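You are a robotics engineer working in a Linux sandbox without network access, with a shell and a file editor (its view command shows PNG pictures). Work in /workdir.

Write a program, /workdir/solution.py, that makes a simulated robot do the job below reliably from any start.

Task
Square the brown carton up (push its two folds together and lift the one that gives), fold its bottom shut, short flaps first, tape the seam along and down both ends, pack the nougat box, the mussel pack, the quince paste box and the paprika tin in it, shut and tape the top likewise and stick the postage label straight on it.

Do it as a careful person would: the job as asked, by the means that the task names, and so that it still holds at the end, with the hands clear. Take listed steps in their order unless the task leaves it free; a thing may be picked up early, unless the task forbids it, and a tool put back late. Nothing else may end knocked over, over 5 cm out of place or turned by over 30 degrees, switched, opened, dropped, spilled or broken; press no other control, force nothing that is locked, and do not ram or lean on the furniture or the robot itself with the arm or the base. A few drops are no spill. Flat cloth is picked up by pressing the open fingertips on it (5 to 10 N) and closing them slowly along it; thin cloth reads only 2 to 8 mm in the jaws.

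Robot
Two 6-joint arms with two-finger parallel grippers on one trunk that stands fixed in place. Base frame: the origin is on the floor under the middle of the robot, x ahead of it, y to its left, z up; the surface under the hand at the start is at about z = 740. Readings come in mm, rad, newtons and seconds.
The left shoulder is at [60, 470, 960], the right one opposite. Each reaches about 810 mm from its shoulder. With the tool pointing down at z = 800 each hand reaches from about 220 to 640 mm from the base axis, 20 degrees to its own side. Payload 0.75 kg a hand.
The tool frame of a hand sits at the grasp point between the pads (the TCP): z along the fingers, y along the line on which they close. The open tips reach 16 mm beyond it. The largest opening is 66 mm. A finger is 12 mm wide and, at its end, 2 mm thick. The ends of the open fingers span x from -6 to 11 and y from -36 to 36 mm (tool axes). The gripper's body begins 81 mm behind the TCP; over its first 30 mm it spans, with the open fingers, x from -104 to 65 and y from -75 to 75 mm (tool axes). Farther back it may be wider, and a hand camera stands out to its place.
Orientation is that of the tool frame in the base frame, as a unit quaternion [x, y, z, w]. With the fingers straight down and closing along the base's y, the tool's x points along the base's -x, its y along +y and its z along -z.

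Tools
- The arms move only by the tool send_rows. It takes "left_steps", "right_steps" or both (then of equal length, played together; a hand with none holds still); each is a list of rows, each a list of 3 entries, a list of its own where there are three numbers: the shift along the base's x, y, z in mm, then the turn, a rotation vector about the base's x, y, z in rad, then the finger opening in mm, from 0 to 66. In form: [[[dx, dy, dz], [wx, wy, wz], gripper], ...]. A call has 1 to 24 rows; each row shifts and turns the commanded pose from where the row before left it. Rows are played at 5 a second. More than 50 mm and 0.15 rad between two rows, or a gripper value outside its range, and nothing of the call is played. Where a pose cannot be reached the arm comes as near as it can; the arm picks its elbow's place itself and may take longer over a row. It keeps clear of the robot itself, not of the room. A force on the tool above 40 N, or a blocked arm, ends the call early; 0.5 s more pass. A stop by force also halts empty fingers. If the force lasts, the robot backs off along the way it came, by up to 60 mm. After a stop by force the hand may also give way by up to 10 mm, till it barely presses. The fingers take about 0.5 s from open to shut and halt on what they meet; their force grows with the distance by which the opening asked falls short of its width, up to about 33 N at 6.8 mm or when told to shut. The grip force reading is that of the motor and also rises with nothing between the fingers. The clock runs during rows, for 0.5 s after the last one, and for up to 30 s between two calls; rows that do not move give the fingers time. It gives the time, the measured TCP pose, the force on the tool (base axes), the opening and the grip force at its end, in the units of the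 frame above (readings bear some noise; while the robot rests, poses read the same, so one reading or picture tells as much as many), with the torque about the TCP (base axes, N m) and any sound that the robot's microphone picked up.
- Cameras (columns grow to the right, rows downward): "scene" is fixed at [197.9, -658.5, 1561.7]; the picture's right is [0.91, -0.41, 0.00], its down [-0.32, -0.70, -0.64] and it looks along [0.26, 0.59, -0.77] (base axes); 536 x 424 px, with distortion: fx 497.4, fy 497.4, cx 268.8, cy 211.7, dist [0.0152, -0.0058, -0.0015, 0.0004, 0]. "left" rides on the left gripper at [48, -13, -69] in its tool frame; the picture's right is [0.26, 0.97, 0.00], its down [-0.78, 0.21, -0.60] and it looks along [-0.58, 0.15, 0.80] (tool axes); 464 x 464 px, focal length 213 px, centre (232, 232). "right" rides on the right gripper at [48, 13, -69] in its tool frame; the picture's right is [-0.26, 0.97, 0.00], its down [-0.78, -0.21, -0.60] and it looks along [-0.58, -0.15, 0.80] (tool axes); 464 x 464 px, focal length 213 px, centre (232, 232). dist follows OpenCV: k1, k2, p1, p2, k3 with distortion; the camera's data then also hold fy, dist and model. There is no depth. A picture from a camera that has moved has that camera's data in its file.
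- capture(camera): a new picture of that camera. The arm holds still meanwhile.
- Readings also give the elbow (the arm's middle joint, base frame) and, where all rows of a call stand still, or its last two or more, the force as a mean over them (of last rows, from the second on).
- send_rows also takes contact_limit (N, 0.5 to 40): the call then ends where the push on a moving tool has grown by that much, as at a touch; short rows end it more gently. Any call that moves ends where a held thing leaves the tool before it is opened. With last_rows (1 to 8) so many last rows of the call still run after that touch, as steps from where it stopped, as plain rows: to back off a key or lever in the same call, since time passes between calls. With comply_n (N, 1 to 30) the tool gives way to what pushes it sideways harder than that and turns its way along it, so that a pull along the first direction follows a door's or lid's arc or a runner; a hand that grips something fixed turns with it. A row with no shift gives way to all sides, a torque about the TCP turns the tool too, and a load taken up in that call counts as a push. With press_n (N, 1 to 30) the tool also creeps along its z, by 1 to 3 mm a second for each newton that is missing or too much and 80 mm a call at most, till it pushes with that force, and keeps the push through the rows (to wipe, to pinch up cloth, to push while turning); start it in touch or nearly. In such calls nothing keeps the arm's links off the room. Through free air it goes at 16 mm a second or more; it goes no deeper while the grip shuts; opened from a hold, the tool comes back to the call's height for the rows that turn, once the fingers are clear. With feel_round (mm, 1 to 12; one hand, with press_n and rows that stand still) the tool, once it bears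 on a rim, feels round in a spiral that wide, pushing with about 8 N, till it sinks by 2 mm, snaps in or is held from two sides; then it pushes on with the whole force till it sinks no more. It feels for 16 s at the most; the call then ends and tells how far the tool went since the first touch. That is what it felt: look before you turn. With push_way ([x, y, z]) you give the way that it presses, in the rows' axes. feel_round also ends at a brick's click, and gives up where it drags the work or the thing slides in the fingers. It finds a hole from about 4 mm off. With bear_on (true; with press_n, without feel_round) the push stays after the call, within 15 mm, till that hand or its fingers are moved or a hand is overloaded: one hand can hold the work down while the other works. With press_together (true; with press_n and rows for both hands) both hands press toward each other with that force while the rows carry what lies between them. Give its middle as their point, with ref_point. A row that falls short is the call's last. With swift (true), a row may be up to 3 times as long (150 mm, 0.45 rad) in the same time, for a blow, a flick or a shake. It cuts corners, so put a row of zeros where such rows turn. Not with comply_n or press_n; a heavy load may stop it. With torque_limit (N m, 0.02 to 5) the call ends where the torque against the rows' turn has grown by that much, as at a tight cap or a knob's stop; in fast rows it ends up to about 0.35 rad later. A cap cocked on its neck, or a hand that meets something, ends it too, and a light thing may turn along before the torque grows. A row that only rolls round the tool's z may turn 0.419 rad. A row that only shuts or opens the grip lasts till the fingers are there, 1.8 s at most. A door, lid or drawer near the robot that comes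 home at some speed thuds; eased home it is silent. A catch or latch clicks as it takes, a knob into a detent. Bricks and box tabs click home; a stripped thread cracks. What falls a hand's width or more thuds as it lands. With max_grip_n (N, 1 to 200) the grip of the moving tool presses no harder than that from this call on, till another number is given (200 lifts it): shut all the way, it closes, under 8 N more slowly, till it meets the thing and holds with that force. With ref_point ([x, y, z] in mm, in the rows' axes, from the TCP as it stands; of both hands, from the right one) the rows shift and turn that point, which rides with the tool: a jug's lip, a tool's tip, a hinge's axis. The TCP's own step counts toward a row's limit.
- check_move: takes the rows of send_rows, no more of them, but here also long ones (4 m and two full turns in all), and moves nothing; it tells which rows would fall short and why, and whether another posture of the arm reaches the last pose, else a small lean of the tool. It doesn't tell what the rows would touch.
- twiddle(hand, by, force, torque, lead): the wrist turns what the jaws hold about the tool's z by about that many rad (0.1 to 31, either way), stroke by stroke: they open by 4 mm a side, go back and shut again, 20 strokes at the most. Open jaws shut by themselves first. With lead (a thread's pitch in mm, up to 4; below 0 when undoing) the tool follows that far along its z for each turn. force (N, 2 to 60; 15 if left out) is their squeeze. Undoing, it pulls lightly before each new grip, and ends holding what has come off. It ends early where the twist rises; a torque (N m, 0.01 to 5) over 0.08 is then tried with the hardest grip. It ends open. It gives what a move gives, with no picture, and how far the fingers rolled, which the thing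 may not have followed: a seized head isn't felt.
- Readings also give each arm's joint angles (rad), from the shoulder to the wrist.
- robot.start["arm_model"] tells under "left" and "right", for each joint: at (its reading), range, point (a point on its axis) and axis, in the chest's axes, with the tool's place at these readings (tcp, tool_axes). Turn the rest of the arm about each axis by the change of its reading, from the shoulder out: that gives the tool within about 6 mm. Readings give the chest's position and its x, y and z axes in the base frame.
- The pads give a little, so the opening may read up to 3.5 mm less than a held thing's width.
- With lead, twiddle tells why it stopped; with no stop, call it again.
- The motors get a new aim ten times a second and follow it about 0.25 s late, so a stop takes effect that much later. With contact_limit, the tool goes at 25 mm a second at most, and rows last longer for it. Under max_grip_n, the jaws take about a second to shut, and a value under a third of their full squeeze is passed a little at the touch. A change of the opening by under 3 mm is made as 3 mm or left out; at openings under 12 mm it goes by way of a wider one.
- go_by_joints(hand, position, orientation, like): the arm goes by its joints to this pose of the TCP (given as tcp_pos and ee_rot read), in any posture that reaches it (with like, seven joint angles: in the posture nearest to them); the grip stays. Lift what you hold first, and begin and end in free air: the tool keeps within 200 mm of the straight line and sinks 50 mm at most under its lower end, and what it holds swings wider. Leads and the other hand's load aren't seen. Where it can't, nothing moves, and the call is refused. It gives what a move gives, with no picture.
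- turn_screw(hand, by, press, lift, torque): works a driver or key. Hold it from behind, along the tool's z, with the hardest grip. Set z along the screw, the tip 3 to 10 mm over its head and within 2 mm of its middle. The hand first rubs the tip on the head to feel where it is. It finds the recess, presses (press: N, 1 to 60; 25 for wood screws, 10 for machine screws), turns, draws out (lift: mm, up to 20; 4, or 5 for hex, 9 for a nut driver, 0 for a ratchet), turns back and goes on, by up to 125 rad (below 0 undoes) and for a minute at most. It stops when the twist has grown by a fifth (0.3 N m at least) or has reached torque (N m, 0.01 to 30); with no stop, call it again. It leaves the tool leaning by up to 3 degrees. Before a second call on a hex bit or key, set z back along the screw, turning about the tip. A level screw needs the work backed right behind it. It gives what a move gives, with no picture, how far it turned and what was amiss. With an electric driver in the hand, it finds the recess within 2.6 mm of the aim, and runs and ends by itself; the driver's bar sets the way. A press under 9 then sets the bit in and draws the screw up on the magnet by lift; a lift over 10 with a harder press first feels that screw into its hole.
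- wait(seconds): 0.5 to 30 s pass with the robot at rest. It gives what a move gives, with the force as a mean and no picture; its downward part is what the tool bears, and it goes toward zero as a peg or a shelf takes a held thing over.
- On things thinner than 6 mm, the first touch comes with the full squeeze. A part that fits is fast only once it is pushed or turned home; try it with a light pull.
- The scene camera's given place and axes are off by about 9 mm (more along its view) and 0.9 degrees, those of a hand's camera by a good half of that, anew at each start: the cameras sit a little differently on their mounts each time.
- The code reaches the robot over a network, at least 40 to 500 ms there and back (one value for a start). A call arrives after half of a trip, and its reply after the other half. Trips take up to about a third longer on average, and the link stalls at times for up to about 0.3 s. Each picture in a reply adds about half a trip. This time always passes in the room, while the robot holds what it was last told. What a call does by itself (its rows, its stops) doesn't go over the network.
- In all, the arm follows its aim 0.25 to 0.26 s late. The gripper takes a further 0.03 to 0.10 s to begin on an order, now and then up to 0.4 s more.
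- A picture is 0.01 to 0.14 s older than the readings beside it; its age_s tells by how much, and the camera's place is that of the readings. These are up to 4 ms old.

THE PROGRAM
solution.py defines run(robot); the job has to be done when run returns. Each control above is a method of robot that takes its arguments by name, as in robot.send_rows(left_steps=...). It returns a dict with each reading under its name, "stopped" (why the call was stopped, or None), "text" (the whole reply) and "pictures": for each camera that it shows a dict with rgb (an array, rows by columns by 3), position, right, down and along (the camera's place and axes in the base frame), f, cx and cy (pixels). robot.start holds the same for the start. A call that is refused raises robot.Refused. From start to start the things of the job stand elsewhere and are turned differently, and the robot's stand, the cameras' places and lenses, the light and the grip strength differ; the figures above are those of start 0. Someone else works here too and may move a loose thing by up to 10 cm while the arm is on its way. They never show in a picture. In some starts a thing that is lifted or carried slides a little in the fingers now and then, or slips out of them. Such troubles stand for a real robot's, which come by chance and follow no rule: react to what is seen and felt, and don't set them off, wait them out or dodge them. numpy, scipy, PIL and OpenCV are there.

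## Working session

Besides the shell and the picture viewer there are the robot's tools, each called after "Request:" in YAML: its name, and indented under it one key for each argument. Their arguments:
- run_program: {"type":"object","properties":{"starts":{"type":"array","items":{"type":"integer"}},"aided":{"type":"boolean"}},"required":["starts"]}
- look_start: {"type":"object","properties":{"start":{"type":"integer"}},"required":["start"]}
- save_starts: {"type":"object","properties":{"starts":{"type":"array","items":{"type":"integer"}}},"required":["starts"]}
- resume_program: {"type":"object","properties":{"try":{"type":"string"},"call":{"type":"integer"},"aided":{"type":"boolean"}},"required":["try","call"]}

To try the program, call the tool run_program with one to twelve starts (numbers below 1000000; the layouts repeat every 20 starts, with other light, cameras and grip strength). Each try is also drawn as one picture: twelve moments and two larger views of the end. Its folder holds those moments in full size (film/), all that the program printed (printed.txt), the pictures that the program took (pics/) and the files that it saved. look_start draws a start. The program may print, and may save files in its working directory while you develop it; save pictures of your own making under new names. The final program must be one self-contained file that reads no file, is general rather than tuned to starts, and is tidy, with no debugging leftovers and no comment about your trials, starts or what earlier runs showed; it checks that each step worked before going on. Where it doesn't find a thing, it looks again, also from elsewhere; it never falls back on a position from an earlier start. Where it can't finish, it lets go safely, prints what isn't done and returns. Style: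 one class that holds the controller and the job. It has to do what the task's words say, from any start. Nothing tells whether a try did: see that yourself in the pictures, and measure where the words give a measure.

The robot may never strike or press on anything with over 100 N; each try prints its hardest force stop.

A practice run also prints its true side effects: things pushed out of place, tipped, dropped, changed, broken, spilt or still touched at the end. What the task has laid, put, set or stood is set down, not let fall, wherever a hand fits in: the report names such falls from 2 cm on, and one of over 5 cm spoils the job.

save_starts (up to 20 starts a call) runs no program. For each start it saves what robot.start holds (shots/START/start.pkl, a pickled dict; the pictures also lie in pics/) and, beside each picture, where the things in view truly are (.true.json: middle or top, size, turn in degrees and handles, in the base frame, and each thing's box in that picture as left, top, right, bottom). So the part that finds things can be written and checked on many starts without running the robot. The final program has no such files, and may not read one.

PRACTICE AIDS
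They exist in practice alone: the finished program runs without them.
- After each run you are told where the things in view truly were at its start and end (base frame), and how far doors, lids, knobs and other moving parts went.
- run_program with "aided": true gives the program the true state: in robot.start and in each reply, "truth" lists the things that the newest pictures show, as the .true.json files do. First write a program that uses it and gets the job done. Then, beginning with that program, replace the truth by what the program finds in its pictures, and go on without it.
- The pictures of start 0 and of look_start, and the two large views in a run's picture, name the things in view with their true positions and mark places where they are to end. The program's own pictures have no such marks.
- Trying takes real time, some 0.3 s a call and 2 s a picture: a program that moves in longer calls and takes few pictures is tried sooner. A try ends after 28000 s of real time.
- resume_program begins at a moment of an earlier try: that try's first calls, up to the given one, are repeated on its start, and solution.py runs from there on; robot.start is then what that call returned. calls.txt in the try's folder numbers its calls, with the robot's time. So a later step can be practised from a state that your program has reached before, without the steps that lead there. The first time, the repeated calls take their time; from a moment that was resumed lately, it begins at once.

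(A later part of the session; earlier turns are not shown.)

```bash
cd /workdir; cat src/00_head.py src/10_math.py src/90_job.py; cat dev.py
```

```text
"""Squares up a flat carton, shuts and tapes its bottom, packs it, seals it and labels it.

Lengths are in mm and poses are true poses in the base frame: the joint readings plus
offsets that the program finds from its own pictures.
"""
import itertools
from contextlib import suppress
from types import SimpleNamespace as Record

import cv2
import numpy as np
from scipy.sparse.csgraph import dijkstra
from scipy.spatial.transform import Rotation

X, Y, Z = np.eye(3)
SIDE = {"left": -1.0, "right": 1.0}
OTHER = {"left": "right", "right": "left"}
CAMERAS = ("left", "right", "scene")
TABLE = 740.0

# The arms.
LOW = np.array([-3.054, -1.815, 0.035, -3.054, -1.832, -3.054])
HIGH = np.array([3.054, 1.221, 3.106, 3.054, 2.199, 3.054])
UPPER_ARM, ELBOW_BEND, FOREARM, HAND = np.hypot(300, 60), np.arctan2(60, 300), 300.0, 199.7
STIFFNESS = np.array([200.0, 300.0, 300.0, 100.0, 100.0, 30.0])
JOINT_COST = np.array([1.5, 1.5, 1.2, 0.6, 0.7, 0.5])
TIP = np.array([0.0, 0.0, 16.0])
OPEN = 66.0
ANCHOR = 24.0  # the force with which one hand holds the carton down while the other tapes it

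# The first look round: where each hand's camera goes, the spot of the table it looks at, and its roll.
SURVEY = {"left": [(350, 0, 1000, 450, 200, 0), (300, 400, 1050, 400, 150, -30), (300, 0, 1000, 400, -200, -30),
                   (330, 100, 1120, 560, 0, 0), (380, 50, 1000, 400, -150, 150), (350, 50, 1000, 400, 200, 150),
                   (380, 220, 1120, 450, 100, 120), (500, 350, 1000, 450, 200, 30), (250, 100, 1000, 450, 200, 90),
                   (330, 250, 1150, 480, 150, 0)],
          "right": [(350, 0, 1000, 450, -200, 0), (400, -150, 1000, 500, 50, 30), (350, -100, 1000, 400, 100, 150),
                    (350, -150, 1000, 500, 0, -120), (250, -350, 1000, 450, -450, 120),
                    (500, -400, 1050, 400, -200, -90), (480, -300, 1000, 400, -500, -90),
                    (250, -600, 1050, 450, -500, 30), (330, -450, 1130, 500, -400, -60), (330, -200, 1130, 520, -200, 0)]}

# The carton: its inner size, its flaps and its board. Walls go front, right, back, left; ends go bottom, top.
LENGTH, WIDTH, FLAP, BOARD = 210.0, 145.0, 73.0, 3.7
FRONT, RIGHT, BACK, LEFT = range(4)
BOTTOM, TOP = range(2)
HINGE = (48.5, 45.0, 48.5, 45.0)
HALF_LONG, HALF_WIDE = LENGTH / 2 + BOARD, WIDTH / 2 + BOARD
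LIKELY, SURE = 0.26, 0.33  # how well its edges show where the carton is taken to be

# The other things: sizes, and the tones (with their spread) that they show against white.
GOODS = {"nougat box": ((135, 52, 22), "cream"), "mussel pack": ((100, 56, 28), "blue"),
         "quince paste box": ((70, 50, 36), "yellow"), "paprika tin": ((48, 38, 66), "red")}
SLOTS = {"nougat box": (-63, 0), "mussel pack": (65, 0), "quince paste box": (0, 28), "paprika tin": (0, -40)}
LABEL, FEEDER, TRAY = (114, 76), (118, 120, 75), 8.0
GUN_GRIP, ROLLER = np.array([-52.0, -18.0, -9.0]), np.array([141.5, -50.5, 0.0])
COLOURS = {"wood": ((-0.37, 0.25, 0.33), (0.4, 0.06, 0.08)), "card": ((-0.24, 0.16, 0.32), (0.4, 0.04, 0.07)),
           "white": ((0.1, 0, 0), (0.3, 0.04, 0.05)), "cream": ((0.1, 0.04, 0.09), (0.3, 0.04, 0.045)),
           "blue": ((-0.5, -0.27, -0.36), (0.6, 0.16, 0.17)), "yellow": ((-0.1, 0.11, 1.1), (0.5, 0.12, 0.45)),
           "red": ((-0.7, 0.9, 0.2), (0.6, 0.3, 0.3)), "orange": ((-0.5, 0.37, 0.72), (0.5, 0.12, 0.25)),
           "slate": ((-0.85, -0.05, -0.09), (0.4, 0.07, 0.09))}

def vec(*values):
    return np.array(values, float)


def norm(v):
    return np.linalg.norm(v, axis=-1)


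def unit(v):
    v = np.asarray(v, float)
    return v / norm(v)[..., None]


def wrap(angle, period=2 * np.pi):
    return (angle + period / 2) % period - period / 2


def turn(rotvec):
    rotvec = np.asarray(rotvec, float)
    return Rotation.from_rotvec(rotvec.reshape(-1, 3)).as_matrix().reshape(rotvec.shape + (3,))


def spin(axis, degrees):
    return turn(np.radians(degrees)[..., None] * unit(axis))


def rotvec(rot):
    return Rotation.from_matrix(rot.reshape(-1, 3, 3)).as_rotvec().reshape(rot.shape[:-1])


def heading(v):
    return np.degrees(np.arctan2(v[1], v[0]))


def frame(z, x=None, y=None):
    """The rotation with this z axis and its x (or y) axis as near as can be to the one given."""
    z = unit(z)
    x = np.cross(y, z) if x is None else np.asarray(x, float)
    x = unit(x - z * (x * z).sum(-1, keepdims=True))
    return np.stack([x, np.cross(z, x), z + 0 * x], -1)


def about(axis, angle):
    """Rotations about a coordinate axis (0, 1 or 2), for an array of angles in rad."""
    rot = np.zeros(np.shape(angle) + (3, 3))
    i, j = (axis + 1) % 3, (axis + 2) % 3
    rot[..., axis, axis] = 1
    rot[..., i, i] = rot[..., j, j] = np.cos(angle)
    rot[..., j, i] = np.sin(angle)
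    rot[..., i, j] = -rot[..., j, i]
    return rot


def shoulder(hand):
    return vec(60, -470 * SIDE[hand], 960)


def links(hand, q):
    """Elbow, wrist, TCP and tool rotation for joint angles q (any number of them at once)."""
    s = SIDE[hand]
    base = about(2, s * q[..., 0])
    elbow = shoulder(hand) + UPPER_ARM * (base @ about(1, q[..., 1] + ELBOW_BEND))[..., 2]
    fore = base @ about(1, q[..., 1] + q[..., 2])
    wrist = elbow + FOREARM * fore[..., 2]
    rot = fore @ about(2, s * q[..., 3]) @ about(1, q[..., 4]) @ about(2, s * q[..., 5])
    return elbow, wrist, wrist + HAND * rot[..., 2], rot


def forward(hand, q):
    return links(hand, q)[2:]


def inverse(hand, pos, rot, flipped=False):
    """Joint angles for tool poses, NaN where the pose is too far."""
    s = SIDE[hand]
    w = pos - HAND * rot[..., 2] - shoulder(hand)
    cos = ((w * w).sum(-1) - UPPER_ARM ** 2 - FOREARM ** 2) / (2 * UPPER_ARM * FOREARM)
    bend = np.arccos(np.clip(cos, -1, 1))
    q1 = np.arctan2(w[..., 1], w[..., 0])
    q2 = (np.arctan2(np.hypot(w[..., 0], w[..., 1]), w[..., 2]) - ELBOW_BEND
          - np.arctan2(FOREARM * np.sin(bend), UPPER_ARM + FOREARM * np.cos(bend)))
    q3 = bend + ELBOW_BEND
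    m = np.swapaxes(about(2, q1) @ about(1, q2 + q3), -1, -2) @ rot
    q4 = wrap(s * np.arctan2(m[..., 1, 2], m[..., 0, 2]) + np.pi * flipped)
    q5 = np.arccos(np.clip(m[..., 2, 2], -1, 1)) * (-1 if flipped else 1)
    q6 = wrap(s * np.arctan2(m[..., 2, 1], -m[..., 2, 0]) + np.pi * flipped)
    q = np.stack([s * q1, q2, q3, q4, q5, q6], -1)
    return np.where(np.abs(cos)[..., None] <= 1, q, np.nan)


def joint_drag(hand, q):
    """How far each joint sags under the arm's weight, and how far its friction makes it trail (rad)."""
    elbow, wrist, _, rot = links(hand, q)
    lever = 0.35 * elbow + 0.65 * wrist + 32 * rot[:, 2] - shoulder(hand)
    weight = np.hypot(lever[0], lever[1]) / 400
    return vec(0, 26 * weight, 4, 0, 1, 0) / 1000, vec(3.6, 7.5 + 13 * weight, 7.2, 3.6, 4.5, 4.3) / 1000


def joint_give(hand, q, force, point):
    """How far the joints give when a point of the tool (in its own frame) pushes with a force."""
    pos, rot = forward(hand, np.vstack([q, q + 1e-5 * np.eye(6)]))
    places = pos + rot @ point
    return (places[1:] - places[0]) @ force / 1e-2 / STIFFNESS


def between(start, end, count):
    """Poses after start up to end, in count even steps."""
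    part = np.arange(1, count + 1)[:, None] / count
    swing = rotvec(end[1] @ start[1].T)
    return start[0] + part * (end[0] - start[0]), turn(part * swing) @ start[1]


def stacked(path):
    """Turns a list of waypoints, each with the poses of all options, into poses [option, waypoint]."""
    return [np.stack(column, 1) for column in zip(*path)]


def box(centre, size, rot=None, corner=0.0):
    """A box whose edges along its z are rounded by corner."""
    return Record(centre=np.array(centre, float), half=np.array(size, float) / 2,
                  rot=np.eye(3) if rot is None else rot, corner=corner)


def box_distance(b, points):
    def outside(s, t):
        return np.hypot(np.maximum(s, 0), np.maximum(t, 0)) + np.minimum(np.maximum(s, t), 0)

    d = np.abs((points - b.centre) @ b.rot) - b.half
    return outside(outside(d[..., 0] + b.corner, d[..., 1] + b.corner) - b.corner, d[..., 2])


def gun_boxes(pos, rot):
    """The tape gun's roll, handle and head; its x points from the handle to the roller."""
    parts = {"gun roll": ((35, 9, 0), (108, 108, 58), 54), "gun handle": ((-87, -18, -3), (134, 24, 34), 0),
             "gun head": ((112, -30, 0), (84, 66, 58), 20)}
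    return {name: box(pos + rot @ vec(*at), size, rot, corner) for name, (at, size, corner) in parts.items()}


def fill(b, radius):
    """Balls (x, y, z, radius) that roughly fill a box."""
    radius = min(radius, max(b.half.min(), 5.0))
    spans = np.maximum(b.half - radius, 0)
    axes = [np.linspace(-s, s, int(np.ceil(s / radius * 1.2)) + 1) for s in spans]
    points = np.array(list(itertools.product(*axes))) @ b.rot.T + b.centre
    return np.column_stack([points, np.full(len(points), radius)])


def apart(centres, radii, theirs, their_radii):
    """How far sets of balls stay from one other set."""
    flat = centres.reshape(-1, 3)
    near = ((theirs > flat.min(0) - 140) & (theirs < flat.max(0) + 140)).all(-1)
    theirs = theirs[near]
    square = (centres ** 2).sum(-1)[..., None] - 2 * centres @ theirs.T + (theirs ** 2).sum(-1)
    return (np.sqrt(np.maximum(square, 0)) - radii[:, None] - their_radii[near]).min((-1, -2), initial=100)


def hand_balls(hand, opening):
    """Balls that fill the fingers, and balls that fill the rest of the hand, in the tool frame."""
    fingers, body = [], []
    for side in (-1, 1):
        for z in (15, 6, -4, -15, -27, -40):
            radius, half = 1 + (16 - z) * 0.197, 5 + (16 - z) * 0.41
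            fingers += [(x * (half - radius), side * (opening / 2 + radius), z, radius) for x in (-1, 0, 1)]
        body += [(x, side * (opening / 2 + 12), -64, 14) for x in (-9, 9)]
        body += [(-95, side * 15, -107, 10), (-95, side * 15, -133, 10)]
    body += [(x, y, -91, 12) for x in (-24, 14) for y in np.linspace(-64, 64, 7)]
    body += [(x, 13 * SIDE[hand], -84, 16) for x in (34, 51)]
    body += [(x, 0, -120, 25) for x in (-45, -78)]
    body += [(0, 0, z, 35) for z in (-120, -155, -190, -220)]
    return np.array(fingers, float), np.array(body, float)

    # ------------------------------------------------------------------ the job

    def steps(self):
        return {"looking over the table": self.survey,
                "squaring the carton up": self.square_up,
                "shutting and taping its bottom": lambda: self.shut(BOTTOM),
                "turning it over": self.turn_over,
                "packing it": self.pack,
                "shutting and taping its top": lambda: self.shut(TOP),
                "sticking the label on": self.stick_label}

    def work(self):
        steps = self.steps()
        try:
            for name in list(steps):
                steps[name]()
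                del steps[name]
        except self.troubles as trouble:
            print(f"Stopped, as {trouble}. Not done: {', '.join(steps)}.")
        self.free_hands()
        for hand in SIDE:
            with suppress(*self.troubles):
                self.rest(hand)


def run(robot):
    Packer(robot).work()
import sys, glob, pickle, time, traceback, os, copy
sys.path.insert(0,'/workdir')
import build
_src=build.source(); _core='/workdir/v/core_%x.py'%(__import__('zlib').crc32(_src.encode()))
if not os.path.exists(_core): open(_core,'w').write(_src)
exec(compile(_src,_core,'exec'))
np.set_printoptions(suppress=True,precision=2,linewidth=200)
_log=None
def say(*a):
    global _log
    if _log is None: _log=open('log.txt','w')
    print(*a,file=_log,flush=True)
I=lambda v:' '.join('%.0f'%x for x in np.ravel(v))
def carton_truth(truth,old=None):
    T={t['name'].replace('brown carton ',''):t for t in truth}
    ths=[T[n]['now'] if n[0] in 'lr' else 180-T[n]['now'] for n in T if n.endswith(' wall')]
    if not ths and old is None: return None
    th=ths[0] if ths else old.angle; e=vec(np.cos(np.radians(th)),0,np.sin(np.radians(th))); m=vec(e[2],0,-e[0])
    C={'front':-72.5*e-1.85*Z,'back':72.5*e+1.85*Z,'left':-105*X-1.85*m,'right':105*X+1.85*m}
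    P,Q=[],[]
    for n,t in T.items():
        w=n.split()
        if n=='brown carton': P.append(C['front']);Q.append(t['centre'])
        elif n.endswith(' wall'): P.append(C[w[0]]);Q.append(t['centre'])
        elif n.endswith(' flap'): P.append(C[w[0]]+Y*(48.5 if w[0] in('front','back') else 45)*(1 if w[1]=='top' else -1));Q.append(t['pivot'])
    P,Q=np.array(P),np.array(Q,float)
    if len(P)<3: return None
    R=Rotation.align_vectors(Q-Q.mean(0),P-P.mean(0))[0].as_matrix(); c=Q.mean(0)-R@P.mean(0)
    F=np.zeros((2,4)) if old is None else old.flaps.copy(); seen=np.zeros((2,4),bool)
    for n,t in T.items():
        if n.endswith(' flap'): ij=int(n.split()[1]=='top'),'frbl'.index(n[0]); F[ij]=t['now']; seen[ij]=True
    return Record(pos=c,rot=R,angle=th,flaps=F,seen=seen,res=np.abs(P@R.T+c-Q).max())
TN={'label':'postage label','gun':'red tape gun'}
def kstr(k): return 'c %s yaw %.1f up %s th %.0f fl %s | %s'%(I(k.pos),heading(k.rot[:,0]),I(k.rot[2]*100),k.angle,I(k.flaps[0]),I(k.flaps[1]))
def slim(v): return changed(v,tone=None,edges=None,clear=np.packbits(v.clear>0.5))
def fat(v,white):
    v=changed(v,clear=np.unpackbits(v.clear)[:v.rgb.shape[0]*v.rgb.shape[1]].reshape(v.rgb.shape[:2]).astype('f')); v.tone=(tones(v.rgb)-white[v.camera][0])*white[v.camera][1]; v.edges=edge_fields(v); return v
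class Dev(Packer):
    verbose=False; depth=0
    def __init__(s,robot):
        s.n=0; s.truth={}; s.fresh=[]; s.T=np.eye(3),np.zeros(3); s.done=[]; s.k=None; s.npic=0
        Packer.__init__(s,robot); st=robot.start
        if st['t']>0:
            for f in sorted(glob.glob('/workdir/runs/*/ck_%.2f.pkl'%st['t']))[::-1]:
                d=pickle.load(open(f,'rb'))
                if all(np.allclose(d['now'][h+'_tcp_pos'],st[h+'_tcp_pos'],atol=.5) for h in SIDE):
                    d.pop('now'); s.__dict__.update(d); s.sealed=set(s.sealed); s.taped|=s.sealed; s.fix(); say('loaded',f); break
            else: print('NO CHECKPOINT'); raise SystemExit
    def fix(s):
        if isinstance(s.inside,list):
            k=s.carton; s.inside={n:box((s.world['carton with '+n].centre-k.pos)@k.rot,2*s.world['carton with '+n].half,k.rot.T@s.world['carton with '+n].rot) for n in s.inside}
    def ck(s,name=''):
        s.call('wait',seconds=.5)
        d={k:v for k,v in s.__dict__.items() if k not in('robot','troubles','verbose','depth','until')}
        pickle.dump(d,open('ck_%.2f.pkl'%s.now['t'],'wb')); say('CK',name,'call',s.n,'t %.0f'%s.now['t'])
    def call(s,name,**kw):
        try: r=Packer.call(s,name,**kw)
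        except s.robot.Refused as e: say('  REFUSED',name,e); raise
        s.n+=1
        if name=='capture':
            s.fresh=[t for t in s.fresh if t['t']>s.now['t']-25]+[dict(t,t=s.now['t']) for t in r.get('truth',[])]
            for t in r.get('truth',[]): s.truth[t['name']]=t
        if r.get('stopped'): say('  [%d] STOPPED'%s.n,r['stopped'][:140])
        for k in r:
            if 'out of reach' in k or ('heard' in k and str(r[k]).replace('rip','').strip(', ')): say('  [%d] !'%s.n,k[:30],r[k])
        return r
    def rep(s,*hs,tag=''):
        out=[]
        for h in hs:
            p,R=s.pose(h); pc,Rc=s.goal(h)
            out.append(f"{h[0]} {I(p)} e {I(p-pc)} F {I(s.now[h+'_force'])}"+(f" gap {s.gap(h)}" if s.grip[h]<66 else ''))
        say(f"    [{s.n}]",tag,' | '.join(out),str(s.now.get('heard','')))
    def follow(s,paths,*a,**k):
        Packer.follow(s,paths,*a,**k)
        if s.verbose and sys._getframe(1).f_code.co_name not in('pass_through','settle'): s.rep(*paths,tag=where())
    def mine(s,p): return s.T[0]@vec(*p)+s.T[1]
    def true_carton(s):
        last=max([t['t'] for t in s.fresh]+[0]); k=carton_truth([t for t in s.fresh if t['t']>=last-12],s.k)
        if k is None: return None
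        s.k=k; return changed(k,pos=s.mine(k.pos),rot=s.T[0]@k.rot)
    def state(s,tag=''):
        s.call('capture',camera='scene'); k=s.true_carton(); say('    ',tag,'true',k and kstr(k)); return k
    def centre(s,n):
        t=s.things[n]; return t.place[:3]+(t.shape.boxes[0].centre if n in GOODS else 0)
    def align(s):
        ns=[n for n in s.things if TN.get(n,n) in s.truth]; k=carton_truth(list(s.truth.values()))
        if not ns: return
        P=np.array([s.truth[TN.get(n,n)]['centre'] for n in ns]+[k.pos]); Q=np.array([s.centre(n) for n in ns]+[s.carton.pos])
        R=Rotation.align_vectors((Q-Q.mean(0))*[1,1,0],(P-P.mean(0))*[1,1,0])[0].as_matrix(); t=Q.mean(0)-R@P.mean(0); t[2]=s.table-TABLE; s.T=R,t
        say('frame: yaw %.1f shift at centre'%heading(R[:,0]),I(s.mine((400,-150,740))-(400,-150,740)),'res',[I(r) for r in P@R.T+t-Q],'edge %.0f'%s.table_edge,[n for n in('leaflet','basin') if n not in s.world])
    def map_table(s,views):
        Packer.map_table(s,views); s.align(); say('offsets',[np.degrees(s.offset[h]) for h in SIDE],kstr(s.carton))
    def match_carton(s,guesses,views,**f):
        t0=time.process_time(); k=Packer.match_carton(guesses,views,**f); t=s.true_carton()
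        pickle.dump(dict(guesses=guesses,views=[slim(v) for v in views],f=f,white=s.white,true=t,fit=k,table=s.table,world=s.world),open('fit_%04d.pkl'%s.n,'wb'))
        say('   [%d] fit %.2f'%(s.n,k.score),kstr(k),'(%s, %.0f s)'%(''.join(v.camera[0] for v in views),time.process_time()-t0))
        if t: say('         true   ',kstr(t),' err',I(k.pos-t.pos),'%.1f'%wrap(heading(k.rot[:,0])-heading(t.rot[:,0]),360))
        return k
    def place_flat(s,fit):
        Packer.place_flat(s,fit); t=s.true_carton(); say('   flat e %.2f c %.2f'%(fit.edge,fit.colour),kstr(s.carton),'| true',t and kstr(t))
    def spot(s,n,views,*a):
        old=s.things[n]; r=Packer.spot(s,n,views,*a); t=s.truth.get(TN.get(n,n)); f=refine(s.things[n].shape,s.things[n].place,views,first=3)
        pickle.dump(dict(name=n,thing=old,views=[slim(v) for v in views],white=s.white,true=t and dict(t,mine=s.mine(t['centre'])),table=s.table,world=s.world),open('spot_%04d.pkl'%s.n,'wb'))
        say('   [%d] spot'%s.n,n,'moved',r and '%.1f'%r,'e %.2f c %.2f'%(f.edge,f.colour),I(s.things[n].place),*(['err',I(s.centre(n)-s.mine(t['centre'])),'%.1f'%wrap(s.things[n].place[3]-t['yaw']-heading(s.T[0][:,0]),90),'tilt',t['tilt']] if t else [])); return r
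    def tape_cover(s):
        r=Packer.tape_cover(s); say('   tape cover',np.array(r)); return r
    def best_place(s,plan,usual,spread):
        t0=time.process_time(); pl,l=Packer.best_place(s,plan,usual,spread); k=put_at(s.carton,*pl)
        say('  place',I(k.pos[:2]),'%.0f'%wrap(heading(k.rot[:,0]),180),'strain %.1f'%l,'now',I(s.carton.pos[:2]),'%.0f'%wrap(heading(s.carton.rot[:,0]),180),'strain %.1f'%s.strain(plan,s.carton),'(%.0f s)'%(time.process_time()-t0)); return pl,l
    def attempt(s,step,*a):
        name=step.__name__+' '+' '.join(str(x) if not isinstance(x,Record) else I(x.pos[:2]) for x in a)
        s.ck(name)
        if getattr(s,'until',None) and s.until(s,name): raise SystemExit
        def logged(*a):
            try: step(*a)
            except s.troubles as e: s.fails=getattr(s,'fails',0)+1; say('  FAILED',name,':',e,'@',' < '.join('%s:%d'%(f.name,f.lineno) for f in traceback.extract_tb(e.__traceback__)[::-1][:5] if 'core' in f.filename)); raise
        logged.__name__=step.__name__
        return Packer.attempt(s,logged,*a)
    def steps(s):
        def wrapped(n,f):
            def g():
                say('==',n,'t %.0f'%s.now['t'])
                try: f()
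                except s.troubles as e: say('GAVE UP',e,'@',' < '.join('%s:%d'%(f.name,f.lineno) for f in traceback.extract_tb(e.__traceback__)[::-1][:6] if 'core' in f.filename)); raise
                s.done.append(n)
            return g
        return {n:wrapped(n,f) for n,f in Packer.steps(s).items() if n not in s.done}
def where():
    f=sys._getframe(1)
    while f and f.f_code.co_name in('follow','glide','trace','shift','press','set_grip','roll_to','where'): f=f.f_back
    return '%s:%d'%(f.f_code.co_name,f.f_lineno)
def why(d,h,q,opening=None,touch=(),ignore=()):
    c,r,soft=d.balls(h,q,opening); out=[]
    for n,b in d.world.items():
        if n.startswith(tuple(ignore)): continue
        f=soft if n.startswith(tuple(touch)) else 0; D=box_distance(b,c[...,f:,:])-r[f:]; j,m=np.unravel_index(D.argmin(),D.shape)
        p,R=forward(h,q[j]); out.append((D.min(),n,j,I((c[j,m+f]-p)@R)))
    return '; '.join('%s %.0f @%d (%s)'%(n,x,j,l) for x,n,j,l in sorted(out)[:2])
def go(robot,until=None,verbose=True,**kw):
    d=Dev(robot); d.until=until; d.verbose=verbose; d.__dict__.update(kw)
    try: d.work()
    except SystemExit: pass
    except Exception: say(traceback.format_exc()); print(traceback.format_exc()[-300:])
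    say('end t %.0f calls %d'%(d.now['t'],d.n)); return d
def choose_dev(s,hand,pos,rot,cost=0.0,want=20.0,least=3.0,leap=(),opening=OPEN,touch=(),ignore=(),beside=None):
    st=[];f=sys._getframe(1)
    while f and len(st)<8: st.append(f.f_code.co_name); f=f.f_back
    talk=getattr(s,'talk',True) and not set(st)&{'strain','reach_toward','meeting_spot','peek','easiest'} and st[3:4]!=['pack_good'] or getattr(s,'talk',0)==2
    try: b=Packer.choose(s,hand,pos,rot,cost,want,least,leap,opening,touch,ignore,beside)
    except RuntimeError:
        if talk:
            try: b=Packer.choose(s,hand,pos,rot,cost,want,-200,leap,opening,touch,ignore); say('   no option',hand,sys._getframe(1).f_code.co_name,why(s,hand,b.q,opening,touch,ignore))
            except RuntimeError:
                P,R=np.broadcast_arrays(np.asarray(pos,float)[...,None],rot); q=np.concatenate([inverse(hand,P[...,0],R,f) for f in(0,1)]); r=q-s.offset[hand]
                say('   no option',hand,sys._getframe(1).f_code.co_name,'of',len(q),'reach',(q[...,2]>ELBOW_BEND+.43).sum(0),'limits',((np.minimum(r-LOW,HIGH-r).min(-1)>.05)&(np.abs(r[...,4])>.2)&(q[...,2]>ELBOW_BEND+.43)).sum(0))
        raise
    if talk and s.clearance(hand,b.q,opening,touch,ignore+('arm',)).min()<min(want,10)-5: say('   tight',hand,sys._getframe(1).f_code.co_name,why(s,hand,b.q,opening,touch,ignore))
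    return b
Dev.choose=choose_dev
```

```bash
cd /workdir; cat src/20_motion.py src/35_handling.py
```

```text
class Packer:
    """The arms' controller, the eyes and the job."""

    def __init__(self, robot):
        self.robot = robot
        self.now = robot.start
        self.rng = np.random.default_rng(0)
        self.offset = {h: np.zeros(6) for h in SIDE}
        self.grip = {h: OPEN for h in SIDE}
        self.load = {h: np.zeros((0, 4)) for h in SIDE}
        self.point = {h: TIP for h in SIDE}
        self.aim, self.slip, self.trim, self.push, self.sent = {}, {}, {}, {}, {}
        for hand in SIDE:
            self.restart(hand)
        self.table, self.table_edge = TABLE, 0.0
        self.world = {"stand": box((0, 0, 730), (350, 1400, 200))}
        self.errors = {camera: np.zeros(12) for camera in CAMERAS}
        self.mount, self.white, self.things, self.held, self.homes = {}, {}, {}, {}, {}
        self.troubles = RuntimeError, robot.Refused
        self.carton, self.doubted, self.taped, self.sealed = None, None, set(), set()
        self.passed, self.inside = [], {}
        self.heard = ""

    # ------------------------------------------------------------------ readings

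    def call(self, name, **arguments):
        reply = getattr(self.robot, name)(**arguments)
        if "t" in reply:
            self.now = reply
            self.heard += str(reply.get("heard", ""))
        return reply

    def reading(self, hand):
        """The joint angles as read, freed of their noise by the steadier reading of the tool's pose."""
        rough = np.delete(np.array(self.now[hand + "_joint angles"], float), 2)
        fine = inverse(hand, *self.read_pose(hand), rough[4] < 0)
        return fine if np.abs(fine - rough).max() < 0.02 else rough

    def read_pose(self, hand):
        return (np.array(self.now[hand + "_tcp_pos"], float),
                Rotation.from_quat(self.now[hand + "_ee_rot"]).as_matrix())

    def joints(self, hand):
        return self.reading(hand) + self.offset[hand]

    def pose(self, hand):
        """Where the tool is."""
        return forward(hand, self.joints(hand))

    def goal(self, hand):
        """Where the tool was last told to be."""
        return forward(hand, self.aim[hand] + self.offset[hand])

    def tip(self, hand):
        """Where the point that the hand works with is."""
        pos, rot = self.pose(hand)
        return pos + rot @ self.point[hand]

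    def gap(self, hand):
        return self.now[hand + "_finger_gap"]

    def pushing(self):
        return tuple(hand for hand in SIDE if self.push[hand].any())

    def restart(self, hand):
        """Takes the arm to be told to stay where it is, as it is after a stop."""
        self.aim[hand] = self.reading(hand)
        self.slip[hand], self.trim[hand], self.push[hand] = np.zeros(6), np.zeros(6), np.zeros(3)
        self.sent[hand] = forward(hand, self.aim[hand] - joint_drag(hand, self.aim[hand])[0])

    # ------------------------------------------------------------------ moving

    def command(self, hand, q):
        """Aims at true joint angles q and gives the angles to command for them."""
        aim = q - self.offset[hand]
        step = aim - self.aim[hand]
        sag, friction = joint_drag(hand, aim)
        self.slip[hand] = np.clip(self.slip[hand] + step / 0.001, -1, 1)
        self.trim[hand] = self.trim[hand] * np.exp(-np.abs(step) / 0.25)
        self.aim[hand] = aim
        give = joint_give(hand, q, self.push[hand], self.point[hand]) if self.push[hand].any() else 0
        return aim - sag + self.slip[hand] * friction + self.trim[hand] + give

    def follow(self, paths, grips=None, pushes=None, **options):
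        """Plays joint paths (one row each entry) of one or both hands.

        On the way, the force that a hand pushes with changes evenly to the one in pushes, and stays.
        """
        self.grip.update(grips or {})
        rows = {hand: [] for hand in paths}
        count = max(map(len, paths.values()))
        for i in range(count):
            for hand, force in (pushes or {}).items():
                self.push[hand] = self.push[hand] + (force - self.push[hand]) / (count - i)
            poses = {h: forward(h, self.command(h, path[min(i, len(path) - 1)])) for h, path in paths.items()}
            size = max(max(norm(pos - self.sent[h][0]) / 49, norm(rotvec(rot @ self.sent[h][1].T)) / 0.147)
                       for h, (pos, rot) in poses.items())
            for hand, pose in poses.items():
                for pos, rot in zip(*between(self.sent[hand], pose, int(size) + 1)):
                    shift = np.round(pos - self.sent[hand][0], 1)
                    swing = np.round(rotvec(rot @ self.sent[hand][1].T), 3)
                    self.sent[hand] = self.sent[hand][0] + shift, turn(swing) @ self.sent[hand][1]
                    rows[hand].append([shift.tolist(), swing.tolist(), float(self.grip[hand])])
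        for first in range(0, len(rows[hand]), 24):
            reply = self.call("send_rows", **{h + "_steps": r[first:first + 24] for h, r in rows.items()}, **options)
            short = [h for h in paths if any(key.startswith(h + " hand out of reach") for key in reply)]
            if reply["stopped"] or short:
                for hand in SIDE if reply["stopped"] else paths:
                    self.restart(hand)
                raise RuntimeError(reply["stopped"] or f"the {short[0]} hand fell short")

    def solve(self, hand, pos, rot):
        """The joint path for a row of tool poses, in the wrist's present posture."""
        path = inverse(hand, np.asarray(pos, float), rot, self.aim[hand][4] + self.offset[hand][4] < 0)
        if np.isnan(path).any():
            raise RuntimeError(f"the {hand} hand cannot reach")
        return path

    def glide(self, ways, step=25.0, **options):
        """Moves hands in step with each other along straight lines through their lists of poses."""
        last, paths = {hand: self.goal(hand) for hand in ways}, {hand: [] for hand in ways}
        for poses in zip(*ways.values()):
            poses = dict(zip(ways, poses))
            count = max(max(norm(pos - last[h][0]) / step, norm(rotvec(rot @ last[h][1].T)) / 0.1, 1)
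                        for h, (pos, rot) in poses.items())
            for hand, pose in poses.items():
                paths[hand] += list(self.solve(hand, *between(last[hand], pose, int(np.ceil(count - 1e-6)))))
            last = poses
        self.follow(paths, **options)

    def trace(self, strokes, marks, step=25.0, **options):
        """Moves hands through some waypoints of their strokes."""
        self.glide({s.hand: [(s.pos[j], s.rot[j]) for j in marks] for s in strokes}, step, **options)

    def shift(self, hand, *moves, step=25.0, **options):
        pos, rot = self.goal(hand)
        self.glide({hand: [(pos + move, rot) for move in np.cumsum(moves, 0)]}, step, **options)

    def press(self, pushes, rows=4):
        """Changes the forces that hands push with where they are."""
        self.follow({h: [self.aim[h] + self.offset[h]] * rows for h in pushes}, pushes=pushes)

    def set_grip(self, hand, opening, rows=3, **options):
        self.follow({hand: [self.aim[hand] + self.offset[hand]] * rows}, {hand: opening}, **options)

    def settle(self, *hands, tolerance=2.0):
        """Nudges hands in free air until they stand where they were told to."""
        for _ in range(3):
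            paths = {}
            for hand in hands:
                if norm(self.pose(hand)[0] - self.goal(hand)[0]) > tolerance:
                    error = self.reading(hand) - self.aim[hand]
                    error = np.where(np.abs(error) > vec(1.5, 1.5, 2, 4, 4, 6) / 1000, np.clip(error, -0.04, 0.04), 0)
                    way = np.where(error == 0, self.slip[hand], -np.sign(error))
                    # A joint that must turn back is led short, so that it does not overshoot.
                    short = 0.2 * (way - self.slip[hand]) * joint_drag(hand, self.aim[hand])[1]
                    self.trim[hand], self.slip[hand] = self.trim[hand] - error - short, way
                    paths[hand] = [self.aim[hand] + self.offset[hand]] * 2
            if not paths:
                return
            self.follow(paths)

    # ------------------------------------------------------------------ planning

    def balls(self, hand, q, opening=None):
        """Centres and radii of balls that fill the arm, and how many of them (the first) may touch things."""
        fingers, body = hand_balls(hand, self.grip[hand] if opening is None else opening)
        local = np.vstack([self.load[hand], fingers, body])
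        elbow, wrist, pos, rot = links(hand, q)
        part = np.linspace(0, 0.85, 6)[:, None]
        centres = np.concatenate([pos[..., None, :] + local[:, :3] @ np.swapaxes(rot, -1, -2),
                                  elbow[..., None, :] + part * (wrist - elbow)[..., None, :]], -2)
        return centres, np.r_[local[:, 3], np.full(6, 38.0)], len(local) - len(body)

    def clearance(self, hand, q, opening=None, touch=(), ignore=(), other=None):
        """How far the arm stays from everything at each of the joint vectors q.

        The fingers and what they hold may meet the things named in touch. The other arm is taken
        to stand at the joint angles other, or where it is.
        """
        centres, radii, soft = self.balls(hand, q, opening)
        lowest, highest = centres.reshape(-1, 3).min(0) - 100, centres.reshape(-1, 3).max(0) + 100
        room = np.full(q.shape[:-1], 60.0)
        for name, b in self.world.items():
            span = np.abs(b.rot) @ b.half
            if name.startswith(tuple(ignore)) or (b.centre + span < lowest).any() or (b.centre - span > highest).any():
                continue
            first = soft if name.startswith(tuple(touch)) else 0
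            room = np.minimum(room, (box_distance(b, centres[..., first:, :]) - radii[first:]).min(-1))
        if "arm" not in ignore:
            theirs, their_radii, _ = self.balls(OTHER[hand], self.joints(OTHER[hand]) if other is None else other)
            room = np.minimum(room, apart(centres, radii, theirs, their_radii) - 10)
        return room

    def choose(self, hand, pos, rot, cost=0.0, want=20.0, least=3.0, leap=(), opening=OPEN, touch=(), ignore=(),
               beside=None):
        """Picks the best of several strokes, given as poses [option, waypoint].

        Gives a record with the option's index, its poses, its joint angles and its strain (lower is
        better). From the waypoints in leap, the arm will travel to the next by any way. Meanwhile,
        the other hand may go through the stroke beside.
        """
        pos, rot = np.broadcast_arrays(np.asarray(pos, float)[..., None], rot)
        pos = pos[..., 0]
        count = len(pos)
        q = np.concatenate([inverse(hand, pos, rot, flipped) for flipped in (False, True)])
        read = q - self.offset[hand]
        slack = np.minimum(read - LOW, HIGH - read).min((-1, -2))
        slack = np.minimum(slack, q[..., 2].min(-1) - ELBOW_BEND - 0.38)
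        slack = np.minimum(slack, np.abs(read[..., 4]).min(-1) - 0.15)
        steps = np.abs(np.diff(q, axis=1))
        jump = np.delete(steps, list(leap), 1).max((-1, -2), initial=0)
        way_there = 0.3 * np.abs(q[:, 0] - self.joints(hand)) @ JOINT_COST
        score = (np.tile(cost + np.zeros(count), 2) + 10 * np.maximum(0.3 - slack, 0) + way_there
                 + 0.3 * steps[:, list(leap)].sum(1) @ JOINT_COST)
        order = [i for i in np.argsort(score) if slack[i] > 0.05 and jump[i] < 1.2 and score[i] < np.inf][:1200]
        best = None
        for first in range(0, len(order), 24):
            some = np.array(order[first:first + 24])
            if best and score[some[0]] > best.score:
                break
            room = self.clearance(hand, q[some], opening, touch, ignore + ("arm",)).min(-1)
            if beside and room.max() > least:
                mine, theirs = self.balls(hand, q[some], opening), self.balls(beside.hand, beside.q, beside.opening)
                for j in range(0, len(beside.q), len(beside.q) // 6 + 1):
                    room = np.minimum(room, apart(mine[0][:, j], mine[1], theirs[0][j], theirs[1]) - 5)
            total = np.where(room > least, score[some] + 0.4 * np.maximum(want - room, 0), np.inf)
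            k = np.argmin(total)
            if total[k] < (best.score if best else np.inf):
                index = some[k] % count
                best = Record(hand=hand, index=index, q=q[some[k]], pos=pos[index].copy(), rot=rot[index],
                              score=total[k], strain=total[k] - way_there[some[k]], opening=opening)
        if not best:
            raise RuntimeError(f"the {hand} hand cannot get there")
        return best

    def route(self, hand, start, end, margin=25.0, **contact):
        """Joint waypoints from start to end that keep clear of everything, by a margin if they can."""
        ends = np.array([start, end])
        end_points = forward(hand, ends)[0]
        end_room = np.minimum(self.clearance(hand, ends, **contact), 0.8 * margin) - 3

        def clear(q):
            away = norm(forward(hand, q)[0][:, None] - end_points) + 60 * norm((q[:, None] - ends)[..., 3:])
            return self.clearance(hand, q, **contact) > np.minimum(end_room + margin * away / 125, margin).min(-1)

        def passable(a, b):
            return clear(np.linspace(a, b, int(np.abs(b - a) @ JOINT_COST / 0.07) + 3)).all()

        if passable(start, end):
            return [end]
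        nodes = [start, end]
        for q in ends:
            pos, rot = forward(hand, q)
            ways = [Z, -rot[:, 2], unit(Z - rot[:, 2] + 1e-6), unit(shoulder(hand) + 400 * Z - pos)]
            lifted = pos + np.array([way * far for way in ways for far in (40, 90, 160, 250)])
            nodes += list(inverse(hand, lifted, np.broadcast_to(rot, (len(lifted), 3, 3)), q[4] < 0))
        nodes = np.array([q for q in nodes if not np.isnan(q).any()])
        for spread in (0.15, 0.3, 0.5):
            a, b = (nodes[self.rng.integers(len(nodes), size=90)] for _ in range(2))
            mixed = a + self.rng.random((90, 1)) * (b - a) + self.rng.normal(0, spread, (90, 6))
            mixed[:, 1] -= self.rng.random(90) * 2 * spread
            extra = np.vstack([nodes[2:], mixed])
            read = extra - self.offset[hand]
            extra = extra[((read > LOW + 0.08) & (read < HIGH - 0.08)).all(-1) & (extra[:, 2] > 0.4)]
            nodes = np.vstack([ends, extra[clear(extra)]])
            length = norm((nodes[:, None] - nodes) * JOINT_COST) + 0.15
            length[0, 1] = length[1, 0] = np.inf
            passed = set()
            for _ in range(150):
                far, before = dijkstra(length + 0.15 * length ** 2, indices=1, return_predecessors=True)
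                if np.isinf(far[0]):
                    break
                chain = [0]
                while chain[-1] != 1:
                    chain.append(before[chain[-1]])
                for i, j in zip(chain, chain[1:]):
                    if (i, j) not in passed and not passable(nodes[i], nodes[j]):
                        length[i, j] = length[j, i] = np.inf
                        break
                    passed.add((i, j))
                else:
                    return list(nodes[chain[1:]])
        if margin > 8:
            return self.route(hand, start, end, margin / 2, **contact)
        raise RuntimeError(f"no clear way for the {hand} arm")

    def by_joints(self, hand, q, depth=0):
        """One straight move in joint space, for where rows would meet the wrist's singularity."""
        before = self.aim[hand], self.slip[hand], self.trim[hand]
        command = self.command(hand, q)
        pos, rot = forward(hand, command)
        try:
            reply = self.call("go_by_joints", hand=hand, position=pos.tolist(), like=np.insert(command, 2, 0).tolist(),
                              orientation=Rotation.from_matrix(rot).as_quat().tolist())
        except self.robot.Refused as refusal:
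            self.aim[hand], self.slip[hand], self.trim[hand] = before
            if depth == 3:
                raise RuntimeError(str(refusal)) from refusal
            middle = (self.aim[hand] + self.offset[hand] + q) / 2
            if abs(middle[4]) < 0.15:
                middle[4] = np.copysign(0.15, middle[4])
            self.by_joints(hand, middle, depth + 1)
            self.by_joints(hand, q, depth + 1)
            return
        self.sent[hand] = pos, rot
        if reply["stopped"]:
            for h in SIDE:
                self.restart(h)
            raise RuntimeError(reply["stopped"])

    def pass_through(self, hand, waypoints, grips, pace):
        last, path = self.aim[hand] + self.offset[hand], []
        for q in waypoints:
            wrist = vec(last[4], q[4]) - self.offset[hand][4]
            if wrist[0] * wrist[1] < 0 or np.abs(wrist).min() < 0.14:
                if path:
                    self.follow({hand: path}, grips)
                self.by_joints(hand, q)
                path = []
            else:
                pos, rot = forward(hand, np.linspace(last, q, 11))
                rows = max(norm(np.diff(pos, axis=0)).max() * 10 / 45, np.abs(q - last).max() / 0.16,
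                           norm(rotvec(rot[1:] @ np.swapaxes(rot[:-1], 1, 2))).max() * 10 / 0.135)
                path += list(np.linspace(last, q, int(rows / pace) + 2)[1:])
            last = q
        self.follow({hand: path + [last]}, grips)
        if np.abs(self.joints(hand) - last).max() > 0.1:
            self.restart(hand)
            raise RuntimeError(f"the {hand} arm did not arrive")

    def travel(self, hand, end, grip=None, pace=1.0):
        """Takes the arm through free air to the joint angles end."""
        grip = self.grip[hand] if grip is None else grip
        if grip != self.grip[hand] and self.clearance(hand, self.joints(hand), OPEN) < 5:
            self.travel(hand, end, None, pace)
            self.set_grip(hand, grip)
            return
        for tries_left in (2, 1, 0):
            waypoints = self.route(hand, self.aim[hand] + self.offset[hand], end, opening=max(grip, self.grip[hand]))
            try:
                self.pass_through(hand, waypoints, {hand: grip}, pace)
                return
            except RuntimeError:
                if not tries_left or (hand in self.held and self.gap(hand) < 10):
                    raise

    def rest(self, hand):
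        self.travel(hand, inverse(hand, vec(280, -520 * SIDE[hand], 1050), frame(-Z, x=-X)))

    def begin(self, *strokes, busy=(), pace=1.0):
        """Takes hands to the starts of their strokes; an arm that is in the way, and not busy, makes room."""
        for stroke in strokes:
            other = OTHER[stroke.hand]
            way = stroke.q if len(strokes) == 1 else stroke.q[:1]
            if other not in busy and self.clearance(stroke.hand, way, ignore=tuple(self.world)).min() < 25:
                self.rest(other)
            self.travel(stroke.hand, stroke.q[0], None if stroke.hand in self.held else stroke.opening, pace)
            busy += (stroke.hand,)
    # ------------------------------------------------------------------ taking things and letting go
    # A stroke that takes a thing begins: over it, close to it, at it, lifted a little, lifted clear.

    def approach(self, name, plan):
        """Brings a hand close to a thing, with a last look on the way; gives the stroke that plan made for it."""
        for _ in range(4):
            stroke = plan()
            self.begin(stroke, busy=self.pushing())
            moved = self.spot(name, [self.snapshot(stroke.hand)])
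            if moved is None:
                self.find_again(name)
            elif moved < 15:
                stroke, before = plan(), stroke
                if stroke.hand == before.hand and np.abs(stroke.q[0] - before.q[0]).max() < 0.6:
                    self.trace([stroke], [1])
                    self.settle(stroke.hand, tolerance=1.5)
                    return stroke
        raise RuntimeError(f"the {name} cannot be got at")

    def set_about(self, *strokes):
        """Takes hands to the starts of strokes at the carton, and makes sure that it has stayed where it was."""
        self.begin(*strokes)
        self.settle(*(stroke.hand for stroke in strokes))
        self.check_carton([self.snapshot(camera) for camera in CAMERAS])

    def pinch_flap(self):
        self.set_grip("right", 0, max_grip_n=200)
        if not 0.8 < self.gap("right") < 8:
            self.set_grip("right", 36)
            raise RuntimeError("the flap was missed")

    def grasp(self, name, stroke, width, force, balls):
        """Goes on to a thing, grips it and lifts it."""
        hand = stroke.hand
        self.trace([stroke], [2], 10)
        if norm(self.pose(hand)[0] - stroke.pos[2]) > 9:
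            raise RuntimeError(f"the fingers did not get round the {name}")
        self.settle(hand)
        self.set_grip(hand, 0, 5, max_grip_n=force)
        if abs(self.gap(hand) - width) > 4.5:
            self.set_grip(hand, stroke.opening)
            raise RuntimeError(f"the {name} was missed")
        self.held[hand], self.load[hand] = name, balls
        self.homes.setdefault(name, (stroke, self.things[name]))
        self.world = {key: b for key, b in self.world.items() if not key.startswith(name)}
        self.trace([stroke], [3], 6)
        self.trace([stroke], [4], 15)

    def let_go(self, hand, opening):
        self.homes.pop(self.held[hand])
        self.set_grip(hand, opening, 4)
        self.unload(hand)

    def unload(self, hand):
        self.load[hand], self.point[hand] = np.zeros((0, 4)), TIP
        return self.held.pop(hand)

    def put_back(self, hand):
        """Sets what a hand holds down where it was taken from."""
        name = self.held[hand]
        stroke, thing = self.homes[name]
        self.travel(hand, stroke.q[4], pace=0.7)
        self.trace([stroke], [3])
        self.settle(hand)
        self.glide({hand: [(stroke.pos[2] - 3 * Z, stroke.rot[2])]}, 6)
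        self.let_go(hand, stroke.opening)
        self.note(name, thing.shape, thing.place)
        self.trace([stroke], [1, 0])

    def withdraw(self, hand):
        """Stops a hand pushing or pinching, and backs it off by the freest way."""
        if self.push[hand].any():
            self.press({hand: np.zeros(3)}, 2)
        if hand not in self.held:
            self.point[hand] = TIP
        if hand not in self.held and self.gap(hand) > 1.5 and self.grip[hand] < OPEN:
            self.set_grip(hand, min(self.gap(hand) + 25, OPEN))
        pos, rot = self.goal(hand)
        if self.clearance(hand, self.joints(hand)) > 30:
            return
        back = -rot[:, 2]
        ways = unit(np.array([Z, back, Z + back, Z + 2 * back * [1, 1, 0], 3 * Z + back]))
        q = inverse(hand, pos + ways[:, None] * np.linspace(5, 70, 14)[:, None], np.broadcast_to(rot, (5, 14, 3, 3)),
                    self.aim[hand][4] + self.offset[hand][4] < 0)
        room = self.clearance(hand, np.nan_to_num(q))
        merit = np.where(np.isnan(q).any((1, 2)), -np.inf, (room + 4 * np.minimum(room, 0)).mean(-1) + 6 * ways[:, 2])
        self.shift(hand, 70 * ways[np.argmax(merit)], step=15)

    def free_hands(self):
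        """Gets both hands clear and empty; gives the things that have slipped from them, and where."""
        lost = [(self.tip(hand), self.unload(hand)) for hand in list(self.held)
                if self.held[hand] != "label" and self.gap(hand) < 10]
        for step in (self.withdraw, self.withdraw, self.put_back):
            for hand in ("right", "left"):
                if step == self.withdraw or hand in self.held:
                    with suppress(*self.troubles):
                        step(hand)
        return lost

    def attempt(self, step, *arguments):
        """Tries a step; where it fails, frees the hands and looks how things stand."""
        before, readings = self.carton, self.now
        try:
            step(*arguments)
        except self.troubles as trouble:
            print(f"{step.__name__}: {trouble}")
            if self.now is readings:
                return
            for point, name in self.free_hands():
                self.find_again(name, point)
            self.see_anyhow(before)
```

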